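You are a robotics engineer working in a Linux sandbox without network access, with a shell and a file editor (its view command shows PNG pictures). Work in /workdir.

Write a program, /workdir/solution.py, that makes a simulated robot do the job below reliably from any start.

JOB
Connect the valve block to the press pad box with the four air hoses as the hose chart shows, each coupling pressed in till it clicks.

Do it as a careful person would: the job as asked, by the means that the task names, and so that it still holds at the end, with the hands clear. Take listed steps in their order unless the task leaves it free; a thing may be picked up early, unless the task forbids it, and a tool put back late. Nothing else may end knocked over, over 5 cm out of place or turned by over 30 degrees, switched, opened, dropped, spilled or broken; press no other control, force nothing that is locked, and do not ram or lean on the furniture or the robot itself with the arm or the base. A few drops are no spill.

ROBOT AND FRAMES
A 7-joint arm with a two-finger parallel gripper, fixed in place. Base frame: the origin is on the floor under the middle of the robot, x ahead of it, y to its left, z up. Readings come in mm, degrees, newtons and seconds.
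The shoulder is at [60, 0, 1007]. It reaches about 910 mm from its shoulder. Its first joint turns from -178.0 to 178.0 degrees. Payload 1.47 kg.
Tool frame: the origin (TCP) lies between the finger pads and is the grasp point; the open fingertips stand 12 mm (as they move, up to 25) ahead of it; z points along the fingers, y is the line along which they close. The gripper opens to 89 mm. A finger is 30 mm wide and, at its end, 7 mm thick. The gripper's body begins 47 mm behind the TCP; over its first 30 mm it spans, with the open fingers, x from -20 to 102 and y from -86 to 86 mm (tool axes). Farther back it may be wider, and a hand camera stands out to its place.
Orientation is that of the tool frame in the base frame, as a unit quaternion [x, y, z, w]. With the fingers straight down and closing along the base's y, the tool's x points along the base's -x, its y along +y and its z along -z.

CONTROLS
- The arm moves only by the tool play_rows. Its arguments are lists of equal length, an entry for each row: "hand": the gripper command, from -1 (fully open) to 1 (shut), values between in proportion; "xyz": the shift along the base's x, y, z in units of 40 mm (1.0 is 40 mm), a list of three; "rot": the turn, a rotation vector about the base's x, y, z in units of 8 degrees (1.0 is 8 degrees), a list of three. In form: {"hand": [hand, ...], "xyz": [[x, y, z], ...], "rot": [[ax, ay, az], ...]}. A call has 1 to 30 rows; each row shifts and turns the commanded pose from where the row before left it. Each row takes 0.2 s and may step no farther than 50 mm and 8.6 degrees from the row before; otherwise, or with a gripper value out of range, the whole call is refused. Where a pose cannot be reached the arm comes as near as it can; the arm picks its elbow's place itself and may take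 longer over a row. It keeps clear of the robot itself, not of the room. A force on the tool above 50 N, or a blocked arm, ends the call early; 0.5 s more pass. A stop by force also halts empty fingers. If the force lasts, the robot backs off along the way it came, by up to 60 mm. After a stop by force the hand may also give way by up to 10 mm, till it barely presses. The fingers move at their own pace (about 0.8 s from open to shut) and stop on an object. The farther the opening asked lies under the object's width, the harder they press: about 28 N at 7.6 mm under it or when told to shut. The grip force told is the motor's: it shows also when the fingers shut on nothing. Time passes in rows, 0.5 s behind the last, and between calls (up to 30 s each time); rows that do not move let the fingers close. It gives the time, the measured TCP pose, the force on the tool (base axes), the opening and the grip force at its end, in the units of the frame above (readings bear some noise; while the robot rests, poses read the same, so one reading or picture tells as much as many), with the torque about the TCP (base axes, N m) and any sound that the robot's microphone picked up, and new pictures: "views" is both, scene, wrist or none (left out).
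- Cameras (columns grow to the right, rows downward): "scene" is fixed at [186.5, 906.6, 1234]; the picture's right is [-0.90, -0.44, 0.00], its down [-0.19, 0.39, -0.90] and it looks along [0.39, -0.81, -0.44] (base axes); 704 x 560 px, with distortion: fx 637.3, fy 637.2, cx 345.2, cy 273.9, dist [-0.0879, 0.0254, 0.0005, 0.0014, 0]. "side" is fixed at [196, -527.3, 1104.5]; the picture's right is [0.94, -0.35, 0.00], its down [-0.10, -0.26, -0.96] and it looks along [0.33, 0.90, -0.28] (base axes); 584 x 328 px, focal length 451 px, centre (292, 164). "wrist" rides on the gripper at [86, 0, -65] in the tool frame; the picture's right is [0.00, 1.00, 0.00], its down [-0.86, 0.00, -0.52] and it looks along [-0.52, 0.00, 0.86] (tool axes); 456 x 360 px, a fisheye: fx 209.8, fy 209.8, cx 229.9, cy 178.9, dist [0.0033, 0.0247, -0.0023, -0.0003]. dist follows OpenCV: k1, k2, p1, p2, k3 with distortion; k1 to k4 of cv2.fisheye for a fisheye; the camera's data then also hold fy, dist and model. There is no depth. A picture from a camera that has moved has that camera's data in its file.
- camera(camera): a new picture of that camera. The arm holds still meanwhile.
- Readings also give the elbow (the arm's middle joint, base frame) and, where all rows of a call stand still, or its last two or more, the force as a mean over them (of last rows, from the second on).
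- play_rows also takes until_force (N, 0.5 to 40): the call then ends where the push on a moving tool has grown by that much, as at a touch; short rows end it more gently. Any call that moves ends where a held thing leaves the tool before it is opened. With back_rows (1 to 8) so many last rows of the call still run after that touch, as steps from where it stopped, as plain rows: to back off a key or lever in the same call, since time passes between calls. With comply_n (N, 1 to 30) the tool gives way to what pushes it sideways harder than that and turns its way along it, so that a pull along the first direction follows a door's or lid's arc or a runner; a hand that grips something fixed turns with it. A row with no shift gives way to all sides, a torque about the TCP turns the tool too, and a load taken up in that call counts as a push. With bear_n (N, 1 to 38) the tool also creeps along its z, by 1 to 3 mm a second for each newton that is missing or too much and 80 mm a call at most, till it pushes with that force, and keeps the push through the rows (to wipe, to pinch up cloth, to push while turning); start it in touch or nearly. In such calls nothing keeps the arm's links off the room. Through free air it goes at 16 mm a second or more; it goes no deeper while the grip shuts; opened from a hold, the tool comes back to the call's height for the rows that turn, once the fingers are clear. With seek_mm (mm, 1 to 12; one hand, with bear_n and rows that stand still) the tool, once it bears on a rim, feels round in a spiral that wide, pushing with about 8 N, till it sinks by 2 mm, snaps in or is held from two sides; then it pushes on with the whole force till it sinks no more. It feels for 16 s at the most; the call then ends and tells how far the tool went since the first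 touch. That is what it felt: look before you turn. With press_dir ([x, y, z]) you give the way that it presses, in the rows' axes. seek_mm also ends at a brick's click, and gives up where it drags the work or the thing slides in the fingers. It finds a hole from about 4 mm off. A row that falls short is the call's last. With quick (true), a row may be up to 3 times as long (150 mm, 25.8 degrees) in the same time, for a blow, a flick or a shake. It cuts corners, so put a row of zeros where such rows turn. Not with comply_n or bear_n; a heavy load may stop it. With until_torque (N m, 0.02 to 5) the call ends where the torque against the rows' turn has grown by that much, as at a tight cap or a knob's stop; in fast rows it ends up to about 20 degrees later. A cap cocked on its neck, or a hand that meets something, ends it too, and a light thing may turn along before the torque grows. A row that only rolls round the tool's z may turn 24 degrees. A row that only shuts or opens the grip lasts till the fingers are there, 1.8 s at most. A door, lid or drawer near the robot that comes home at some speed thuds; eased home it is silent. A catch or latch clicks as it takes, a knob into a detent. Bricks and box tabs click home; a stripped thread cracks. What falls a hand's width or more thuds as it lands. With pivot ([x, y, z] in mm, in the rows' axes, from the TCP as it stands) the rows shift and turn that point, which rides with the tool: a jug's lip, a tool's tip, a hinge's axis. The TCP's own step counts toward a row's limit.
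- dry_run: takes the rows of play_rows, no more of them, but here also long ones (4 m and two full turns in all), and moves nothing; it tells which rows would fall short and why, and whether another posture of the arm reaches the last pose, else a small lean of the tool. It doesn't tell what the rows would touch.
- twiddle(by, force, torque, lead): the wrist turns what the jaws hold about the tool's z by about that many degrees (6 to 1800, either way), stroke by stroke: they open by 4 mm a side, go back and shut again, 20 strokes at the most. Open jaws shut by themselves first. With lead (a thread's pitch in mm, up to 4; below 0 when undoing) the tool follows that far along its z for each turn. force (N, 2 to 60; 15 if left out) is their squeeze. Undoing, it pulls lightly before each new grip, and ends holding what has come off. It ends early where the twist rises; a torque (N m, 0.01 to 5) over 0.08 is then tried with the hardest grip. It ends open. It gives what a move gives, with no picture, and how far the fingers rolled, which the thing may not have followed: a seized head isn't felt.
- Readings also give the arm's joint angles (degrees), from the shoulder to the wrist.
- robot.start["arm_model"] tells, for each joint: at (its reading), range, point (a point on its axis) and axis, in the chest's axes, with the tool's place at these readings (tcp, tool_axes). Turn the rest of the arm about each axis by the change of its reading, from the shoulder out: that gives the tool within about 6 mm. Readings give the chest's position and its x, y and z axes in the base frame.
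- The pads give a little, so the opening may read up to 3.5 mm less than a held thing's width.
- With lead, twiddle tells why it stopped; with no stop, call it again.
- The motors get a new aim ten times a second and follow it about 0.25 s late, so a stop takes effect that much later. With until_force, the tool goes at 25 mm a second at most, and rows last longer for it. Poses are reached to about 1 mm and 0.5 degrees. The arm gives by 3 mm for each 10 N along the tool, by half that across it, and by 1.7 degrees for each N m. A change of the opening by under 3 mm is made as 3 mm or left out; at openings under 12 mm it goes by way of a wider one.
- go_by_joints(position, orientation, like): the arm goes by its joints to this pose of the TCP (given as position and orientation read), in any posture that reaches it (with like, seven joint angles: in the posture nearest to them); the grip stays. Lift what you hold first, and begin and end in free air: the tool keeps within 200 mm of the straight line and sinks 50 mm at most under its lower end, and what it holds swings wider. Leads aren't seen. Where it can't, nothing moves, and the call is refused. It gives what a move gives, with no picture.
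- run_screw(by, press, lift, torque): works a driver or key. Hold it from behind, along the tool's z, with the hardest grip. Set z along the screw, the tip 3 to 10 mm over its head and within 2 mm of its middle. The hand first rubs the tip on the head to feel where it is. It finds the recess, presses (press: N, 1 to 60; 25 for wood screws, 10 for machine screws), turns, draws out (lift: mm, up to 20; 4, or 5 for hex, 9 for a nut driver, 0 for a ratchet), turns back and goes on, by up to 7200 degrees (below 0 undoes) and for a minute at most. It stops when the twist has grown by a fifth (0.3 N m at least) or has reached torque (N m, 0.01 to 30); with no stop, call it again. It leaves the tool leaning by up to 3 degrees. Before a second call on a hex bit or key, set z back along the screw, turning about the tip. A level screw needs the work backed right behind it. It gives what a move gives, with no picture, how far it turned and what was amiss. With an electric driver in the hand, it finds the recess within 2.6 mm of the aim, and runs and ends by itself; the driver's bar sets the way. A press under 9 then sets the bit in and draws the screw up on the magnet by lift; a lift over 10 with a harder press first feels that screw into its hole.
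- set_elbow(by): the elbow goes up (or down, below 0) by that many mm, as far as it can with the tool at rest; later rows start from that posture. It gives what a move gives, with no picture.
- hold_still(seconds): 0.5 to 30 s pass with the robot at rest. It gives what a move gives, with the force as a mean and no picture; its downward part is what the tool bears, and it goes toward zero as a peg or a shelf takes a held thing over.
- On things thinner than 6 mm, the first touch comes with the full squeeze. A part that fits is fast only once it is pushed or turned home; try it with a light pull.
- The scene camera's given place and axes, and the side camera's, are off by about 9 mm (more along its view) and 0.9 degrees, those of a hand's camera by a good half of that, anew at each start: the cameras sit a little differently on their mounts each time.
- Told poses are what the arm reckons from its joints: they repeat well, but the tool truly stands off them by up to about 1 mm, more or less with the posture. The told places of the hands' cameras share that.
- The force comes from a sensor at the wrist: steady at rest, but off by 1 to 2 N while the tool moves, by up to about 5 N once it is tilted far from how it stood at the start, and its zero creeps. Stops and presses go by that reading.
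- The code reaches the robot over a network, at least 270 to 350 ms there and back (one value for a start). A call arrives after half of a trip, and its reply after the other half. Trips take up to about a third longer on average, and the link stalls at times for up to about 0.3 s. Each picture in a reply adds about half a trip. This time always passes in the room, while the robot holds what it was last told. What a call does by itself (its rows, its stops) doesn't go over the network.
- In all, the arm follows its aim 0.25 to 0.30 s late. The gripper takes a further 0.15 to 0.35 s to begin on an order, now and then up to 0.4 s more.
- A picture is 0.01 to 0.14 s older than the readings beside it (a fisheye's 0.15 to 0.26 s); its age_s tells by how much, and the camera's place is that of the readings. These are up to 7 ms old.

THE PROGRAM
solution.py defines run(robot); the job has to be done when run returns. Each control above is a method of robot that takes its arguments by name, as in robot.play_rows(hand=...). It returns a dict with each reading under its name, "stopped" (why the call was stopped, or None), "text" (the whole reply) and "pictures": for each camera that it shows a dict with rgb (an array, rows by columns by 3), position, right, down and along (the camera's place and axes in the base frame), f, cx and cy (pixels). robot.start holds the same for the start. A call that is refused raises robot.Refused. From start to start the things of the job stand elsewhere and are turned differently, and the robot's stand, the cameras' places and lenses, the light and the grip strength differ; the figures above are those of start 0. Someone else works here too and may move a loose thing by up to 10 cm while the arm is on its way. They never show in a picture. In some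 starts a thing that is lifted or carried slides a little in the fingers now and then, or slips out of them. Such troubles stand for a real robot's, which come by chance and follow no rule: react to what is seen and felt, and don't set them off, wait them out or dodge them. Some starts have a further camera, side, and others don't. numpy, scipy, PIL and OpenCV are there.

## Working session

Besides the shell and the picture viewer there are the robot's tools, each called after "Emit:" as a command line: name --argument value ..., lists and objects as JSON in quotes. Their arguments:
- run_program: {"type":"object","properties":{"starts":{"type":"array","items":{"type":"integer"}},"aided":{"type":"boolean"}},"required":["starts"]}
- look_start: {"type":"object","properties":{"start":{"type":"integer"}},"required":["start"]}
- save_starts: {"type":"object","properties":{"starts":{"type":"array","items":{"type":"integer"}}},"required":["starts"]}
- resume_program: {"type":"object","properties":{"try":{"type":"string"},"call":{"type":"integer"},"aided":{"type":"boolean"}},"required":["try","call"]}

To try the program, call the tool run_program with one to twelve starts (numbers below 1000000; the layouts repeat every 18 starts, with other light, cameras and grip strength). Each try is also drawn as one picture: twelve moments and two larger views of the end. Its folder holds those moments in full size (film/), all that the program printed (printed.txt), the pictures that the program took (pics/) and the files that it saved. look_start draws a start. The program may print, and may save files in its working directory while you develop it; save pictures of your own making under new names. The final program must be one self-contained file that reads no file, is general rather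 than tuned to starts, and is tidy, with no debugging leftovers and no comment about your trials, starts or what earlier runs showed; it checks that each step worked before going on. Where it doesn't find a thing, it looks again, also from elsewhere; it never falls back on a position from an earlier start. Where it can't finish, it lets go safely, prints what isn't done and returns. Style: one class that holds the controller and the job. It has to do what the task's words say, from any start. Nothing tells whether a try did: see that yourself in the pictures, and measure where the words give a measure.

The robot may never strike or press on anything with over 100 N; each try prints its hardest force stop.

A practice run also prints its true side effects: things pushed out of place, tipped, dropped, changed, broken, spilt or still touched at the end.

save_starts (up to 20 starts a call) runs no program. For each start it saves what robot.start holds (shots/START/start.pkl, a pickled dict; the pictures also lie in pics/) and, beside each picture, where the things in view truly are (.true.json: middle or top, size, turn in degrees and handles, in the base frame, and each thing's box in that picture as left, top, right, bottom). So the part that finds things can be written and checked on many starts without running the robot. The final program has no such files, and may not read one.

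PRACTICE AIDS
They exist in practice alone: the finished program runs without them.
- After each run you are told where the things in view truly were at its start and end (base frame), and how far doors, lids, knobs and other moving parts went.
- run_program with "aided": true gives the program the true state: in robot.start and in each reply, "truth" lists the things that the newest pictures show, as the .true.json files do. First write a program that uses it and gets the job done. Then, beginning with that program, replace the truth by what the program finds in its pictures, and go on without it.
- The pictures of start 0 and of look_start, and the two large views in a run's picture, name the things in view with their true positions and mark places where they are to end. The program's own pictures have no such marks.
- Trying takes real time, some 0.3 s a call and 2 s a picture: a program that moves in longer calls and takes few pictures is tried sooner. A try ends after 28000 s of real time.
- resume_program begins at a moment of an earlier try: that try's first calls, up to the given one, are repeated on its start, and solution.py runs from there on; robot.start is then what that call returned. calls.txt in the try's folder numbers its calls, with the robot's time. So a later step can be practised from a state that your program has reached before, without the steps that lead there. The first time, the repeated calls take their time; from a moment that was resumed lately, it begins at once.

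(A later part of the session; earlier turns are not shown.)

```bash
cd /workdir && cat src/00_head.py src/10_arm.py src/15_room.py src/20_cam.py
```

```text
"""Connects the valve block to the press pad box with the four air hoses of the hose chart."""
import itertools

import cv2
import numpy as np
from scipy import ndimage
from scipy.optimize import least_squares
from scipy.spatial import cKDTree
from scipy.spatial.transform import Rotation

UP = np.array([0.0, 0.0, 1.0])

# The hose chart, and the ports' labels from left to right as one faces the boxes.
CHART = {"red": ("1", "WAIST"), "blue": ("2", "HEEL"), "yellow": ("3", "TOE"), "black": ("4", "BALL")}
COLOURS = tuple(CHART)
HOSE_AT = {label: colour for colour, labels in CHART.items() for label in labels}
VALVES = ("1", "2", "3", "4")
CUSHIONS = ("HEEL", "WAIST", "BALL", "TOE")

# Nominal sizes in mm. The scale of the parts at hand is measured from the ports' pitch.
VALVE_PITCH, CUSHION_PITCH, PORT_HEIGHT = 51.9, 67.3, 38.4
NIPPLE_END, NUT_END, SLEEVE_END, BOOT_END = 12.0, -8.5, -30.0, -37.0  # along a coupling, from its seat
NIPPLE_RADIUS, NUT_RADIUS, SLEEVE_RADIUS, BOOT_RADIUS = 3.2, 7.0, 7.55, 4.3
SNAG_FORCE = 4.0
LOWEST = -65  # how far below the bench's top a hose that hangs over the edge is looked for
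SEAT_LEAD = 3.5
JOINT_GIVE = 1.0e-6  # radians for each N mm
HAND_GIVE = np.array([0.1, 0.1, 0.25])  # mm for each N
PITCHES = ((158, 0.0), (151, 0.3), (165, 0.5), (140, 0.8))
TUG_PITCHES = ((180, 0.0), (0, 0.0), (155, 0.1), (25, 0.1), (130, 0.4), (50, 0.4))
CLEAR_MARKS = {"red": 0.56, "blue": 0.44, "yellow": 0.64, "black": 0.56}
OUTLOOKS = (((230, 240, 230), (175, 80, 230), (235, -80, 230), (180, -240, 230)),
            ((150, 250, 300), (250, 90, 280), (130, -70, 310), (240, -230, 280)))
# A hose's first end goes by these poses, so that its bend swings back and its other end stays on the bench:
# how far before its port, how far aside toward the hose's other port, how high, and how far turned from the front.
STAGES = ((125, 230, 210, 45), (130, 0, 185, 15))
BENCH_SEARCH_HEIGHT = 768.0
CHART_SETBACK, CHART_HEIGHT = 120.0, 285.0

# Each box's case and what stands on it: opposite corners, measured back, left and up from the middle of its ports.
BOX_BLOCKS = {VALVES: np.array([[(-19, -111, -60), (78, 111, 0)], [(38, -97, -10), (74, 97, 14)]], float),
              CUSHIONS: np.array([[(-22, -145, -60), (118, 145, 0)], [(18, -128, -10), (108, 128, 12)]], float)}

# The gripper's body, the block on its back, the camera and its strut: opposite corners in tool axes.
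BODY_BLOCKS = np.array([[(-23, -50, -85), (32, 50, -47)], [(-32, -50, -130), (36, 50, -85)],
                        [(-38, -46, -250), (38, 46, -130)], [(-55, -17, -123), (-30, 17, -87)],
                        [(76, -15, -102), (111, 15, -68)], [(38, -6, -130), (58, 6, -112)],
                        [(58, -6, -118), (78, 6, -98)]], float)


def unit(v):
    v = np.asarray(v, float)
    return v / np.linalg.norm(v, axis=-1, keepdims=True)


def ramp(values, low, high):
    """0 at low, 1 at high, in proportion between them."""
    return np.clip((values - np.float32(low)) / (high - low), 0, 1)


def level(heading):
    """The level unit vector at this heading (degrees)."""
    return np.array([np.cos(np.radians(heading)), np.sin(np.radians(heading)), 0.0])


def heading_of(v):
    return np.degrees(np.arctan2(v[1], v[0]))


def thinned(points):
    """One point for each 8 mm cube that holds any."""
    return np.unique(np.round(points / 8), axis=0) * 8


def tool_frame(heading, lean):
    """Tool axes with the camera's side toward the heading and the fingers leaning that way from straight down."""
    c, s = np.cos(np.radians(lean)), np.sin(np.radians(lean))
    x, z = c * level(heading) + s * UP, s * level(heading) - c * UP
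    return np.column_stack([x, np.cross(z, x), z])


class HoseJob:
    def __init__(self, robot):
        self.robot = robot
        self.arm = {key: np.array(value, float) for key, value in robot.start["arm_model"].items()}
        self.chest = np.array(robot.start["chest position"])
        self.hand = -1.0
        self.mount_error = np.zeros(6)
        self.ports = {}
        self.bench = None
        self.edge = None
        self.grey = np.full(3, 140, np.float32)
        self.seated = {}
        self.doubtful = []
        self.pressed_again = set()
        self.clicked = False
        self.tare = self.zero = np.zeros(3)
        self.snag = None
        self.arches = np.zeros((0, 3))
        self.failures = []
        self.random = np.random.default_rng(0)
        self.read(robot.start)

    # ------------------------------------------------------------------ kinematics

    def forward(self, joints):
        """Tool places, tool axes, joint points and joint axes for an array of postures."""
        turn, shift = np.tile(np.eye(3), (len(joints), 1, 1)), np.tile(self.chest, (len(joints), 1))
        points, axes = [], []
        for i, (point, axis) in enumerate(zip(self.arm["point"], unit(self.arm["axis"]))):
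            points.append(turn @ point + shift)
            axes.append(turn @ axis)
            turn = turn @ Rotation.from_rotvec(np.radians(joints[:, i:i + 1] - self.arm["at"][i]) * axis).as_matrix()
            shift = points[-1] - turn @ point
        return turn @ self.arm["tcp"] + shift, turn @ self.arm["tool_axes"].T, np.stack(points, 1), np.stack(axes, 1)

    def strain(self, joints):
        """How awkward postures are: near the joints' stops, or with the elbow swung far aside."""
        room = np.minimum(joints - self.arm["range"][:, 0], self.arm["range"][:, 1] - joints)
        twist = joints[..., [2, 4, 6]] / np.array([90.0, 220.0, 220.0])
        return 3 * (np.clip(1 - room / 45, 0, None) ** 2).sum(-1) + (twist ** 2).sum(-1)

    def inverse(self, place, axes, joints, rounds=40, ease=0.15):
        """Postures near the given ones that reach the pose, and by how many mm each misses it."""
        joints = np.array(joints, float).reshape(-1, 7)
        for left in range(rounds, 0, -1):
            at, frame, points, pivots = self.forward(joints)
            miss = np.c_[(place - at) / 300, Rotation.from_matrix(axes @ frame.transpose(0, 2, 1)).as_rotvec()]
            rows = np.concatenate([np.cross(pivots, at[:, None] - points) / 300, pivots], 2)
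            jacobian = rows.transpose(0, 2, 1)
            step = (rows @ np.linalg.solve(jacobian @ rows + 1e-3 * np.eye(6), miss[..., None]))[..., 0]
            if ease and left > 4:
                slope = self.strain(joints[:, None] + np.eye(7)) - self.strain(joints[:, None] - np.eye(7))
                free = np.linalg.svd(jacobian)[2][:, -1]
                step -= free * np.clip(7 * (free * slope).sum(1, keepdims=True), -ease, ease)
            step *= np.minimum(1, 0.5 / (np.abs(step).max(1, keepdims=True) + 1e-9))
            joints = np.clip(joints + np.degrees(step), self.arm["range"][:, 0] + 2, self.arm["range"][:, 1] - 2)
        return joints, 300 * np.linalg.norm(miss, axis=1)

    def postures(self, place, axes):
        """The distinct postures that reach a pose, the easiest first."""
        azimuth = heading_of(place - self.chest - self.arm["point"][0])
        seeds = [[azimuth - 0.6 * elbow, 45, elbow, 100, *wrist] for elbow, *wrist
                 in itertools.product((-50, 0, 50), (-90, 0, 90), (-30, 60), (-110, 0, 110))]
        joints, miss = self.inverse(place, axes, seeds)
        found = []
        for posture in sorted(joints[miss < 1], key=self.strain):
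            if all(np.abs(posture - other).max() > 30 for other in found):
                found.append(posture)
        return np.array(found).reshape(-1, 7)

    # ------------------------------------------------------------------ motion

    def read(self, reply):
        self.reply = reply
        self.place = np.array(reply["position"], float)
        self.axes = Rotation.from_quat(reply["orientation"]).as_matrix()
        self.joints = np.array(reply["joint angles"], float)
        self.force = np.array(reply["force"], float)
        self.gap = reply["finger_gap"]
        self.clicked |= any(sound in str(reply.get("heard")) for sound in ("snap", "click"))
        return reply

    def settle(self, seconds=0.5):
        return self.read(self.robot.hold_still(seconds=seconds))

    def play(self, shifts, turns=None, **options):
        """Plays rows given as shifts in mm and turns in degrees. Gives why they were stopped, if they were."""
        shifts = np.array(shifts, float) / 40
        turns = np.zeros_like(shifts) if turns is None else np.array(turns) / 8
        for part in np.array_split(np.arange(len(shifts)), (len(shifts) + 29) // 30):
            reply = self.read(self.robot.play_rows(hand=[self.hand] * len(part), xyz=shifts[part].tolist(),
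                                                   rot=turns[part].tolist(), **options))
            if reply["stopped"]:
                break
        return reply["stopped"]

    def glide(self, place, axes=None, step=30.0, swing=0.0, **options):
        """Moves the tool along a straight line, by so many mm a row. Gives why it was stopped, if it was.

        The swing is that part of the turn, in degrees, which is to be made about the vertical.
        """
        shift, swing = np.asarray(place, float) - self.place, np.radians(swing) * UP
        tilt = (Rotation.from_rotvec(-swing) * Rotation.from_matrix(np.eye(3) if axes is None else axes @ self.axes.T)).as_rotvec()
        count = int(max(np.linalg.norm(shift) / step, np.degrees(np.linalg.norm([swing, tilt], axis=1).sum()) / 6)) + 1
        shares = np.linspace(0, 1, count + 1)[:, None]
        path = Rotation.from_rotvec(shares * swing) * Rotation.from_rotvec(shares * tilt)
        return self.play([shift / count] * count, (path[1:] * path[:-1].inv()).as_rotvec(degrees=True), **options)

    def give_way(self, stopped):
        """Notes whether something has held the hand back, and if so yields to it till it hardly pulls."""
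        self.snag = unit(self.force - self.zero - 0.1 * UP) if stopped and "force" in stopped else None
        if stopped: self.note("HELD BACK", self.bench_axes(self.place), self.force - self.zero, stopped[:70])
        for _ in range(0 if self.snag is None else 3):
            if np.linalg.norm(self.force - self.zero) > 2.5:
                self.play([3 * unit(self.force - self.zero)] * 2, until_force=SNAG_FORCE)

    def ease(self, place, axes=None, swing=0.0):
        """Glides slowly, and only as long as nothing holds the hand back. Tells whether it got there."""
        stopped = self.glide(place, axes, 15, swing, until_force=SNAG_FORCE)
        self.give_way(stopped)
        return not stopped

    def heading(self):
        """The heading of the camera's side of the hand."""
        return heading_of(self.axes[:, 1]) + 90

    def raised(self, height):
        """The tool's place, lifted to at least this height over the bench."""
        return np.r_[self.place[:2], max(self.place[2], self.bench + height)]

    def hop(self, joints):
        """Goes by the joints to this posture. Tells whether it did."""
        place, axes, _, _ = self.forward(joints[None])
        try:
            return not self.read(self.robot.go_by_joints(position=place[0].tolist(), like=joints.tolist(),
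                                                         orientation=Rotation.from_matrix(axes[0]).as_quat().tolist()))["stopped"]
        except self.robot.Refused:
            self.note("refused", joints)
            return False

    def creep(self, joints):
        """Eases the tool to a posture's pose, turning it the same way round as the joints would."""
        places, axes, _, _ = self.forward(np.linspace(self.joints, joints, 25))
        headings = np.unwrap(heading_of(axes[:, :, 1].T), period=360)
        return self.ease(places[-1], axes[-1], headings[-1] - headings[0])

    def grip(self, gap):
        """Opens the fingers to this gap; 0 shuts them."""
        self.hand = float(np.clip(1 - gap / 44.4, -1, 1))
        self.play(np.zeros((2, 3)))

    def swing_is_free(self, start, goal):
        """Whether the hand stays as clear of the bench on a way by the joints as it is at the way's ends."""
        places, axes, _, _ = self.forward(np.linspace(start, goal, 25))
        room = self.clearance(self.hull(places, axes, self.gap)).min(1)
        astray = np.linalg.norm(places - np.linspace(places[0], places[-1], 25), axis=1).max()
        return room.min() > min(room[0], room[-1], 130) - 15 and astray < 170 and \
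            places[:, 2].min() > places[[0, -1], 2].min() - 40

    def route(self, start, goal, depth=2):
        """Postures to go through by the joints, so that the hand keeps clear of the bench."""
        if not depth or self.swing_is_free(start, goal):
            return [goal]
        places, axes, _, _ = self.forward(np.linspace(start, goal, 3))
        place = (places[0] + places[2]) / 2
        place[2] = max(places[0, 2], places[2, 2]) + 20
        middle = self.inverse(place, tool_frame(heading_of(axes[1][:, 1]) + 90, 0), (start + goal) / 2, 20, 0.05)[0][0]
        return self.route(start, middle, depth - 1) + self.route(middle, goal, depth - 1)

    def travel(self, place, axes, posture=None, wary=False):
        """Takes the hand to a pose, if wary then slowly and ready to stop. Tells whether it got there."""
        options = self.postures(place, axes) if posture is None else self.inverse(place, axes, posture, 12, 0)[0]
        if not len(options):
            return False
        goal = min(options, key=lambda joints: self.strain(joints) + np.abs(joints - self.joints).max() / 200)
        self.snag = None
        if not (wary and self.creep(goal) and self.strain(self.joints) < self.strain(goal) + 1):
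            for joints in self.route(self.joints, goal):
                if self.snag is None and not self.hop(joints):
                    self.creep(joints)
        return np.linalg.norm(self.place - place) < 15 and np.trace(axes @ self.axes.T) > 2.95

    # ------------------------------------------------------------------ shapes of the hand and the bench

    @staticmethod
    def finger_blocks(gap):
        """Opposite corners, in tool axes, of the blocks that make up the fingers, the pads first."""
        inner = gap / 2
        tip = np.sqrt(55.0 ** 2 - (inner - 9) ** 2) - 30
        blocks = np.array([[(-15, inner, tip - 40), (15, inner + 7, tip)],
                           [(-9, inner, tip - 42), (9, inner + 13, tip - 8)],
                           [(-14, inner, tip - 72), (14, inner + 20, tip - 42)],
                           [(-8, inner + 20, tip - 72), (8, inner + 36, tip - 54)],
                           [(-7, inner + 36, tip - 88), (7, inner + 49, tip - 66)]])
        return np.stack([blocks, blocks * [1, -1, 1]], 1).reshape(-1, 2, 3)

    @staticmethod
    def block_points(blocks, pitch):
        """Points on the faces of blocks."""
        points = []
        for low, high in blocks:
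            counts = [int(abs(b - a) / pitch) + 2 for a, b in zip(low, high)]
            share = np.stack(np.meshgrid(*[np.linspace(0, 1, count) for count in counts]), -1).reshape(-1, 3)
            points.append(low + (high - low) * share[(share % 1 == 0).any(1)])
        return np.vstack(points)

    def hull(self, places, axes, gap):
        """Points on the hand for an array of tool poses."""
        points = self.block_points(np.vstack([self.finger_blocks(gap), BODY_BLOCKS]), 16)
        return places[:, None] + points @ axes.transpose(0, 2, 1)

    def box_frame(self, labels):
        """The middle of a box's row of ports, and axes that point to its back, its left and up."""
        left = unit(self.ports[labels[0]] - self.ports[labels[3]])
        return np.mean([self.ports[label] for label in labels], 0), np.column_stack([np.cross(left, UP), left, UP])

    def fixture_distance(self, points):
        """The distance of points from the two boxes and the chart behind them, below 0 inside."""
        behind, height = (self.middle - points) @ level(self.facing), points[..., 2] - self.bench
        distance = np.maximum(0.94 * (CHART_SETBACK - behind) + 0.34 * height, height - CHART_HEIGHT)
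        for labels, blocks in BOX_BLOCKS.items():
            middle, axes = self.box_frame(labels)
            local = (points - middle) @ axes
            for low, high in blocks * self.scale:
                out = np.maximum(low - local, local - high)
                distance = np.minimum(distance, np.linalg.norm(np.maximum(out, 0), axis=-1) + np.minimum(out.max(-1), 0))
        return distance

    def overhang(self, points):
        """How far points lie beyond the bench's front edge, below 0 short of it."""
        local = self.bench_axes(points)
        return local[..., 0] - np.polyval(self.edge, local[..., 1])

    def bench_distance(self, points):
        return np.maximum(points[..., 2] - self.bench, self.overhang(points) - 3)

    def clearance(self, points):
        """The distance of points from everything rigid and from the hoses that are plugged in."""
        if self.bench is None:
            return points[..., 2] - BENCH_SEARCH_HEIGHT - 100
        hoses = cKDTree(self.arches).query(points, distance_upper_bound=100)[0] + 30
        return np.min([self.fixture_distance(points), points[..., 2] - self.bench, hoses], 0)

    # ------------------------------------------------------------------ the hand camera

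    def look(self):
        """A picture of the hand camera, taken at rest."""
        self.settle()
        view = dict(self.robot.camera(camera="wrist")["pictures"]["wrist"])
        told = np.column_stack([view["right"], view["down"], view["along"]])
        view.update(told=Rotation.from_matrix(told).as_matrix(), place=self.place, axes=self.axes, gap=self.gap)
        return view

    def camera_pose(self, view):
        """The camera's place and axes, corrected for how it sits on its mount."""
        turn = Rotation.from_rotvec(self.mount_error[3:], degrees=True).as_matrix()
        return view["position"] + view["told"] @ self.mount_error[:3], view["told"] @ turn

    def project(self, view, points):
        """Where points of the base frame show in a picture (column, row)."""
        eye, axes = self.camera_pose(view)
        local = (points - eye) @ axes
        radius = np.hypot(local[..., 0], local[..., 1]) + 1e-9
        angle = np.minimum(np.arctan2(radius, local[..., 2]), 1.6)
        bent = angle * np.polyval(np.r_[view["dist"][::-1], 1.0], angle ** 2) / radius
        return local[..., :2] * bent[..., None] * [view["f"], view["fy"]] + [view["cx"], view["cy"]]

    def sample(self, view, image, points, blend=cv2.INTER_LINEAR):
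        """The values of an image of this view at a 2D array of points."""
        return cv2.remap(image, self.project(view, points).astype(np.float32), None, blend)

    @staticmethod
    def view_place(target, axes, distance):
        """The tool's place from which the camera sees the target just clear of the fingers."""
        return target - axes @ (np.array([86.0, 0.0, -64.0]) + distance * unit([-0.31, 0.0, 0.95]))
```

```bash
cd /workdir && cat src/30_ports.py src/40_see.py
```

```text
    # ------------------------------------------------------------------ ports

    def ring_scores(self, view, centre, reach, pitch=1.0):
        """A level grid round the centre, and how much each point looks like a brass ring with a dark hole."""
        offsets = np.meshgrid(*[np.arange(-r, r + pitch, pitch) for r in reach], 0.0, indexing="ij")
        grid = centre + np.stack(offsets, -1)[:, :, 0]
        red, green, blue = cv2.split(self.sample(view, view["rgb"].astype(np.float32), grid, cv2.INTER_CUBIC))
        tone = np.dstack([(red + green + blue) * 0.2, red - blue, red - green])
        span = int(13 / pitch)
        radius = pitch * np.hypot(*np.mgrid[-span:span + 1, -span:span + 1])
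        zones = [(zone / zone.sum()).astype(np.float32)
                 for zone in (radius < 2.5, abs(radius - 6.5) < 1.5, abs(radius - 11.75) < 1.25)]
        hole, ring, ground = [cv2.filter2D(tone, -1, zone) for zone in zones]
        ring_spread, ground_spread = [cv2.filter2D((tone ** 2).sum(-1), -1, zone) - (mean ** 2).sum(-1)
                                      for zone, mean in zip(zones[1:], (ring, ground))]
        inner = (ring - hole)[..., 0] + 0.5 * (ring - hole)[..., 1]
        outer = np.maximum((ring - ground)[..., 1], 0) + 0.5 * np.maximum((ring - ground)[..., 0], 0)
        return grid, np.sqrt(np.maximum(inner, 0) * outer / (ring_spread + 0.3 * ground_spread + 16))

    def ring_centre(self, view, guess, reach):
        """The middle of the ring near the guess, at its height, or None if no ring shows there."""
        grid, scores = self.ring_scores(view, guess, (reach + 13, reach + 13))
        grid, scores = grid[13:-13, 13:-13], scores[13:-13, 13:-13]
        if scores.max() < 1.8:
            return None
        rough = grid[np.unravel_index(scores.argmax(), scores.shape)]
        offsets = np.dstack([*np.mgrid[-11:11.1:0.5, -11:11.1:0.5], np.zeros((45, 45))])
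        inside = np.linalg.norm(offsets, axis=-1) < 11
        colours = self.sample(view, view["rgb"].astype(np.float32), rough + offsets, cv2.INTER_CUBIC)[inside]

        def misfit(x):
            radius = np.linalg.norm(offsets[inside][:, :2] - x[:2], axis=1)
            zones = np.c_[np.ones_like(radius), np.tanh((radius[:, None] - x[2:4]) / x[4])]
            return (zones @ np.linalg.lstsq(zones, colours, rcond=None)[0] - colours).ravel()

        fit = least_squares(misfit, [0.0, 0.0, 3.7, 9.0, 0.8], bounds=([-3, -3, 2, 7, 0.2], [3, 3, 5.5, 11, 3]))
        return rough + [*fit.x[:2], 0.0]

    def port_rows(self, view):
        """The rows of four evenly spaced rings in a picture, labelled by their pitch, from left to right."""
        grid, scores = self.ring_scores(view, np.r_[view["place"][:2] + [60, 0], BENCH_SEARCH_HEIGHT], (260, 520))
        peaks = (scores == ndimage.maximum_filter(scores, 15)) & (scores > 1.2)
        rings, marks = grid[peaks], scores[peaks]
        best = {}
        for left, right in itertools.permutations(rings, 2):
            gaps = np.linalg.norm(np.linspace(left, right, 4)[:, None] - rings, axis=-1)
            if left[1] < right[1] or gaps.min(1).max() > 3.5:
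                continue
            for labels, pitch in ((VALVES, VALVE_PITCH), (CUSHIONS, CUSHION_PITCH)):
                mark = marks[gaps.argmin(1)].sum()
                if abs(np.linalg.norm(left - right) / 3 / pitch - 1) < 0.115 and mark > best.get(labels, (7,))[0]:
                    best[labels] = mark, rings[gaps.argmin(1)]
        return {label: ring for labels, (_, row) in best.items() for label, ring in zip(labels, row)}

    def adjust(self, sightings):
        """Fits the ports' places and the camera's seat on its mount to all sightings of the ports."""
        def misfit(x):
            self.mount_error = x[:6]
            for labels, row in ((VALVES, x[6:15]), (CUSHIONS, x[15:24])):
                self.ports.update({label: np.r_[row[2 * i:2 * i + 2], row[8]] for i, label in enumerate(labels)})
            errors = [self.project(view, self.ports[label]) - pixel for view, label, pixel in sightings]
            return np.r_[np.ravel(errors) / 0.3, x[:3] / 5, x[3:6] / 0.6, (x[6:] - guess[6:]) / 30]

        guess = np.concatenate([self.mount_error] + [
            np.r_[np.ravel([self.ports[label][:2] for label in labels]), self.ports[labels[0]][2]]
            for labels in (VALVES, CUSHIONS)])
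        misfit(least_squares(misfit, guess, loss="soft_l1", f_scale=2.0).x)

    def sight_ports(self, view, reach):
        eye, _ = self.camera_pose(view)
        steep = [label for label, port in self.ports.items() if unit(eye - port)[2] > 0.45]
        rings = [(label, self.ring_centre(view, self.ports[label], reach)) for label in steep]
        return [(view, label, self.project(view, ring)) for label, ring in rings if ring is not None]

    def measure_bench(self):
        """Derives the parts' scale, the bench's height and the way the boxes face from the ports."""
        spans = [np.linalg.norm(self.ports[labels[0]] - self.ports[labels[3]]) for labels in (VALVES, CUSHIONS)]
        self.scale = sum(spans) / 3 / (VALVE_PITCH + CUSHION_PITCH)
        self.middle = np.mean(list(self.ports.values()), 0)
        self.bench = self.middle[2] - PORT_HEIGHT * self.scale
        self.facing = heading_of(np.cross(UP, self.ports[VALVES[0]] - self.ports[CUSHIONS[3]])) % 360

    def survey(self):
        """Finds the eight ports and calibrates the hand camera on them."""
        views = []
        for x, y, heading in ((560, 170, 170), (540, 380, 180), (580, -30, 160), (470, 250, 170), (620, 100, 200)):
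            if self.travel(np.array([x, y, 1020.0]), tool_frame(heading, 0)):
                views.append(self.look())
                self.ports = {**self.port_rows(views[-1]), **self.ports}
            if len(self.ports) == 8:
                break
        else:
            raise RuntimeError("the ports of the two boxes were not found")
        sightings = [sighting for view in views for sighting in self.sight_ports(view, 16)]
        self.measure_bench()
        for labels, turn, lean, distance in ((CUSHIONS, -90, 40, 210), (VALVES, -90, 20, 200), (VALVES, -20, -25, 200),
                                             (CUSHIONS, 20, -25, 200), (CUSHIONS, 90, 20, 200), (VALVES, 90, 25, 200)):
            axes = tool_frame(self.facing + turn, lean)
            if self.travel(self.view_place(self.box_frame(labels)[0], axes, distance), axes):
                views.append(self.look())
                sightings += self.sight_ports(views[-1], 18)
                self.adjust(sightings)
                self.measure_bench()

    def follow_box(self, labels, views):
        """Finds a box anew by the rings of its empty ports. Gives the labels of the rings that show."""
        middle, axes = self.box_frame(labels)
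        ports = np.array([self.ports[label] for label in labels])
        others = np.array([port for label, port in self.ports.items() if label not in labels])
        rings = []
        for view in sorted(views, key=lambda view: np.linalg.norm(view["position"] - middle)):
            grid, scores = self.ring_scores(view, middle, (160, 240))
            for peak in grid[(scores == ndimage.maximum_filter(scores, 15)) & (scores > 1.8)]:
                fresh = np.linalg.norm(np.vstack([others, *rings]) - peak, axis=1).min() > 20
                if fresh and unit(view["position"] - peak)[2] > 0.55:
                    ring = self.ring_centre(view, peak, 2)
                    rings += [] if ring is None else [ring]
        if not rings:
            return []
        tree, empty = cKDTree(rings), np.array([label not in self.seated for label in labels])
        turns = Rotation.from_rotvec(np.outer(np.arange(-30, 30.1, 0.5), UP), degrees=True).as_matrix()
        guesses = np.vstack([ports[None]] + [ring + (ports - port) @ turns for ring in rings for port in ports[empty]])
        moved = np.linalg.norm(guesses - ports, axis=-1).mean(1)
        merits = ramp(tree.query(guesses[:, empty])[0], 6, 1).sum(1) - moved / 160 - (moved > 115)
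        for i in np.flatnonzero(~empty):
            traits = self.coupling_traits(views, HOSE_AT[labels[i]], guesses[:, i], np.tile(-UP, (len(guesses), 1)), 1.6)
            merits += ramp(traits.mean(1), 0.25, 0.5)
        best = guesses[merits.argmax()]
        gaps, nearest = tree.query(best)
        seen = (gaps < 4) & empty
        self.note("box", labels[0], len(rings), (gaps < 4).astype(int), round(merits.max(), 1), (best - ports).mean(0))
        if seen.any():
            best = best + (tree.data[nearest] - best)[seen].mean(0)
            self.ports.update(zip(labels, np.where(seen[:, None], tree.data[nearest], best)))
        return [label for label, gap in zip(labels, gaps) if gap < 4]

    # ------------------------------------------------------------------ colours

    def bench_points(self, front, left, height):
        """Points given by how far they lie before and left of the middle of the ports, and over the bench."""
        local = np.stack(np.broadcast_arrays(front, left, height), -1)
        return np.r_[self.middle[:2], self.bench] + local @ np.array([level(self.facing), level(self.facing - 90), UP])

    def bench_axes(self, points):
        """How far points lie before and left of the middle of the ports, and over the bench."""
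        return (points - np.r_[self.middle[:2], self.bench]) @ np.array([level(self.facing), level(self.facing - 90), UP]).T

    def open_field(self, view, margin=2):
        """1 where a picture shows the room, 0 where the hand or the rim of the lens hides it."""
        height, width = view["rgb"].shape[:2]
        rows, columns = np.mgrid[:height, :width]
        hidden = (np.hypot(columns - view["cx"], rows - view["cy"]) > 1.09 * view["f"]).astype(np.uint8)
        for block in (*self.finger_blocks(view["gap"]), BODY_BLOCKS[0]):
            pixels = self.project(view, view["place"] + self.block_points([block], 12) @ view["axes"].T)
            cv2.fillConvexPoly(hidden, cv2.convexHull(np.round(pixels).astype(np.int32)), 1)
        return 1 - cv2.dilate(hidden, np.ones((2 * margin + 1,) * 2, np.uint8)).astype(np.float32)

    def classify(self, view):
        """Adds to a view how much each pixel has each hose's colour. Brass counts as yellow."""
        view["open"] = self.open_field(view)
        spots = self.bench_points(*np.mgrid[50:220:6, -360:360:6], 0)
        greys = self.sample(view, view["rgb"], spots)[self.sample(view, view["open"], spots) > 0.9]
        self.grey = np.median(greys, 0).astype(np.float32) if len(greys) > 300 else self.grey
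        colour = view["rgb"].astype(np.float32) / self.grey
        hue, _, value = cv2.split(cv2.cvtColor(colour, cv2.COLOR_RGB2HSV))
        tint = (value - colour.min(-1)) / (value + 0.15)
        vivid = ramp(tint, 0.12, 0.48)
        red = vivid * ramp(abs((hue + 180) % 360 - 180), 26, 16)
        blue = vivid * ramp(abs(hue - 218), 45, 25)
        yellow = vivid * ramp(abs(hue - 45), 27, 17)
        glint = ramp(value / (cv2.medianBlur(view["rgb"][..., 0], 21) / self.grey[0] + 1e-3), 1.08, 1.2) * ramp(value, 1.05, 1.15)
        glint *= ramp(cv2.blur(yellow, (9, 9)), 0.04, 0.12) * np.maximum(ramp(tint, 0.04, 0.12), ramp(view["rgb"][..., 0], 225, 245))
        green = ramp(colour[..., 1] - colour[..., ::2].max(-1), 0.03, 0.07)
        size = int(40 * view["f"] / (self.camera_pose(view)[0][2] - self.bench)) | 1
        ground = cv2.morphologyEx(np.minimum(cv2.blur(value, (3, 3)), 1), cv2.MORPH_CLOSE, np.ones((size, size), np.uint8))
        dark = ramp(value / (ground + 1e-3), 0.8, 0.55)
        black = dark * ramp(tint, 0.3, 0.17) * (1 - green)
        view["classes"] = np.dstack([red, blue, np.maximum(yellow, glint * (1 - red)), black, dark]).astype(np.float32)
        solid = (view["classes"][..., :4] > 0.5).astype(np.uint8)
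        broad = cv2.morphologyEx(solid, cv2.MORPH_OPEN, cv2.getStructuringElement(cv2.MORPH_ELLIPSE, (size, size)))
        view["tinted"] = view["classes"][..., :4].sum(-1) > 0.4
        view["slender"] = solid > cv2.dilate(broad, np.ones((7, 7), np.uint8))
        return view

    def find_edge(self, views):
        """Finds the bench's front edge as the line before the ports across which the pictures change the most."""
        fronts, lefts = np.arange(170, 320, 2), np.arange(-320, 321, 4)
        lines = []
        for slope in np.arange(-0.15, 0.151, 0.01):
            points = self.bench_points(fronts[:, None] + slope * lefts, lefts, 0)
            contrast = 0
            for view in views:
                tones = np.log(self.sample(view, view["rgb"].astype(np.float32), points) + 10)
                seen = self.sample(view, view["open"], points)
                contrast += (ramp(abs(tones[2:] - tones[:-2]).max(-1), 0.02, 0.1) * seen[2:] * seen[:-2]).sum(1)
            lines.append((contrast.max(), slope, fronts[contrast.argmax() + 1]))
        self.edge = max(lines)[1:]

    def in_sight(self, view, points):
        """1 for the points that neither the hand, nor a box, nor the bench hides in a view."""
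        rays = self.camera_pose(view)[0] - points
        over_boxes, over_bench = [points + rays * np.clip((top - points[..., 2:]) / np.maximum(rays[..., 2:], 1), 0, 1)
                                  for top in (self.middle[2] - 2, self.bench - 1)]
        clear = (self.fixture_distance(over_boxes) > 0) & (self.bench_distance(over_bench) > 0)
        return self.sample(view, view["open"], points) * clear

    def hose_points(self, views, points):
        """Those of the points that show in one hose's colour in all views, and the colours' numbers."""
        points = points[self.bench_distance(points) > 2]
        votes = np.zeros((len(points), 4), np.uint8)
        for view in views:
            columns, rows = np.round(self.project(view, points)).astype(int).T
            framed = (rows >= 0) & (rows < view["open"].shape[0]) & (columns >= 0) & (columns < view["open"].shape[1])
            rows, columns = rows * framed, columns * framed
            seen = framed & (view["open"][rows, columns] > 0)
            low = seen & (points[:, 2] < np.where(self.bench_axes(points)[:, 0] < 70, self.middle[2], self.bench))
            if low.any():
                seen[low] = self.in_sight(view, points[None, low])[0] > 0
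            votes += view["slender"][rows, columns] & seen[:, None]
            keep = ~seen | view["tinted"][rows, columns]
            points, votes = points[keep], votes[keep]
        keep = (votes.max(1) >= max(2, len(views) - 1)) & (self.fixture_distance(points) > 1.5)
        return points[keep], votes[keep].argmax(1)

    def hose_cloud(self, views, layers):
        """The same for a whole grid, given layer by layer."""
        return tuple(map(np.concatenate, zip(*(self.hose_points(views, layer.reshape(-1, 3)) for layer in layers))))

    # ------------------------------------------------------------------ couplings

    @staticmethod
    def coupling_marks():
        """Spots on and beside a coupling, and what a picture shows there.

        Each is (trait, place along, place across, radius of the part, step along, step across, class, weight).
        The steps are in edge widths. Class 0 is the hose's own colour, 1 brass and 2 anything dark.
        """
        marks = []

        def edge(trait, along, across, radius, outward, kind, weight):
            marks.append((trait, along, across, radius, -outward[0], -outward[1], kind, weight))
            marks.append((trait, along, across, radius, *outward, kind, -weight))

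        for side in (-1, 1):
            for along in (-11, -16, -22, -27):
                marks.append((0, along, 3.5 * side, SLEEVE_RADIUS, 0, 0, 0, 1 / 8))
                edge(1, along, SLEEVE_RADIUS * side, 0, (0, side), 0, 1 / 8)
            marks += [(2, NUT_END / 2, across * side, NUT_RADIUS, 0, 0, 1, 1 / 4) for across in (1.5, 5)]
            edge(3, NUT_END / 2, NUT_RADIUS * side, 0, (0, side), 1, 1 / 4)
            edge(3, 0, 5.6 * side, NUT_RADIUS, (1, 0), 1, 1 / 4)
            for along in (5, 9):
                edge(4, along, NIPPLE_RADIUS * side, 0, (0, side), 1, 1 / 5)
            edge(5, SLEEVE_END + 1.5, 6.3 * side, SLEEVE_RADIUS, (-1, 0), 0, 1 / 2)
            marks.append((6, SLEEVE_END - 4.5, 1.5 * side, BOOT_RADIUS, 0, 0, 2, 1 / 2))
            for across in (1.5, 5):
                marks.append((7, NUT_END, across * side, SLEEVE_RADIUS, -1, 0, 0, 1 / 8))
                marks.append((7, NUT_END, across * side, SLEEVE_RADIUS, 1, 0, 1, 1 / 8))
        edge(4, NIPPLE_END, 0, 0, (1, 0), 1, 1 / 5)
        for beyond in (5, 9, 13):
            marks += [(8, BOOT_END - beyond, 0, 0, 0, 0, 0, 1 / 3), (8, NIPPLE_END + beyond, 0, 0, 0, 0, 0, -1 / 4)]
        return np.array(marks).T

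    def coupling_traits(self, views, colour, seats, axes, edge):
        """How well each trait of a coupling shows in the views, from 0 to 1, for an array of poses."""
        trait, along, across, radius, step_along, step_across, kind, weight = self.coupling_marks()
        channel = np.array([COLOURS.index(colour), COLOURS.index("yellow"), len(COLOURS)])[kind.astype(int)]
        bulge = self.scale * np.sqrt(np.maximum(radius ** 2 - across ** 2, 0))
        shoulder = np.where(np.isin(trait, (3, 5)), np.sign(along - NUT_END), 0)
        member = trait[:, None] == np.arange(9)
        total = shown = 0
        for view in views:
            rays = self.camera_pose(view)[0] - seats + 12 * axes
            width = edge * np.linalg.norm(rays, axis=1, keepdims=True) / view["f"]
            sides = unit(np.cross(axes, rays))
            # Where a shoulder faces the camera, the far side of its rim makes the outline.
            toward = np.where((rays * axes).sum(1, keepdims=True) * shoulder > 0, -bulge, bulge)
            points = (seats[:, None] + (self.scale * along + width * step_along)[..., None] * axes[:, None]
                      + (self.scale * across + width * step_across)[..., None] * sides[:, None]
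                      + toward[..., None] * np.cross(sides, axes)[:, None])
            pixels = self.project(view, points).astype(np.float32)
            seen = cv2.remap(view["open"], pixels, None, cv2.INTER_LINEAR)
            values = cv2.remap(view["classes"], pixels, None, cv2.INTER_LINEAR)[:, np.arange(len(channel)), channel]
            total = total + ((seen * values + (1 - seen) * 0.35 * (weight > 0)) * weight) @ member / width
            shown = shown + 1 / width
        return total / shown

    def fit_coupling(self, views, colour, seat, axis, spread=(3.0, 0.2)):
        """The pose near the given one that explains the views best, as a coupling record."""
        state = np.r_[seat - 12 * axis, axis]
        cloud = self.random.normal(size=(160, 6)) * np.repeat(spread, 3)
        for edge in np.linspace(2.0, 1.1, 12):
            trials = state + cloud
            axes = unit(trials[:, 3:])
            marks = self.coupling_traits(views, colour, trials[:, :3] + 12 * axes, axes, edge).mean(1)
            best = np.c_[trials[:, :3], axes][np.argsort(-marks)[:16]]
            cloud = self.random.normal(size=(160, 16)) @ (best - state) / 4.2
            state = best.mean(0)
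        axis = unit(state[3:])
        seat = state[:3] + 12 * axis
        traits = self.coupling_traits(views, colour, seat[None], axis[None], 1.5)[0]
        flat = abs(state[2] - self.bench - SLEEVE_RADIUS) < spread[0] + 1 and abs(axis[2]) < spread[1]
        if flat and self.overhang(state[:3]) < 0:
            axis = unit(axis * [1, 1, 0.3])
            seat = np.r_[state[:2], self.bench + self.scale * SLEEVE_RADIUS + 0.2] + 12 * axis
        return {"colour": colour, "seat": seat, "axis": axis, "mark": traits.mean(), "traits": traits}

    def find_couplings(self, views, cloud, colour):
        """The couplings of one colour in a cloud of hose points, the clearest first."""
        points = cloud[0][cloud[1] == COLOURS.index(colour)]
        if not len(points):
            return []
        bulk = cKDTree(points).query_ball_point(points, 9.0, return_length=True)
        bulk *= 1 + 4 * (cKDTree(cloud[0][cloud[1] == COLOURS.index("yellow")]).query(points)[0] < 17)
        turns = np.arange(150)
        rise = 1 - (2 * turns + 1) / len(turns)
        axes = np.c_[np.sqrt(1 - rise ** 2)[:, None] * np.c_[np.cos(2.4 * turns), np.sin(2.4 * turns)], rise]
        guesses = []
        while bulk.max() >= 12 and len(guesses) < 60:
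            centre = points[bulk.argmax()]
            bulk[np.linalg.norm(points - centre, axis=1) < 7] = 0
            near = [view for view in views if self.in_sight(view, centre[None, None] + 4 * UP)[0, 0] > 0.5]
            if len(near) > 1:
                seats = centre - (NUT_END + SLEEVE_END) / 2 * axes
                marks = self.coupling_traits(near, colour, seats, axes, 2.0).mean(1)
                guesses.append((marks.max(), near, seats[marks.argmax()], axes[marks.argmax()]))
        tried, found = [], []
        for _, near, seat, axis in sorted(guesses, key=lambda guess: -guess[0]):
            if len(tried) < 6 and all(np.linalg.norm(seat - 19 * axis - self.sleeve(other)) > 13 for other in tried):
                fits = [self.fit_coupling(near, colour, *pose) for pose in ((seat, axis), (seat + SLEEVE_END * axis, -axis))]
                tried.append(max(fits, key=lambda coupling: coupling["mark"]))
        for coupling in sorted(tried, key=lambda coupling: -coupling["mark"]):
            if all(np.linalg.norm(self.sleeve(coupling) - self.sleeve(other)) > 12 for other in found):
                found.append(coupling)
        return found

    def course(self, coupling, cloud):
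        """Points 15 mm apart along the hose behind a coupling, as far as it can be followed."""
        points = cloud[0][cloud[1] == COLOURS.index(coupling["colour"])]
        line, ahead = [coupling["seat"] + BOOT_END * coupling["axis"]], -coupling["axis"]
        for _ in range(24):
            offsets = points - line[-1]
            ways = unit(offsets[abs(np.linalg.norm(offsets, axis=1) - 19) < 10])
            ways = ways[ways @ ahead > 0.5]
            if not len(ways):
                break
            way = ahead
            for _ in range(3):
                way = unit(np.exp(30 * (ways @ way - 1)) @ ways)
            line.append(line[-1] + 15 * way)
            ahead = unit(ahead + 2 * way)
        return np.array(line)

    def sleeve(self, coupling):
        """The middle of a coupling's sleeve."""
        return coupling["seat"] + self.scale * (NUT_END + SLEEVE_END) / 2 * coupling["axis"]
```

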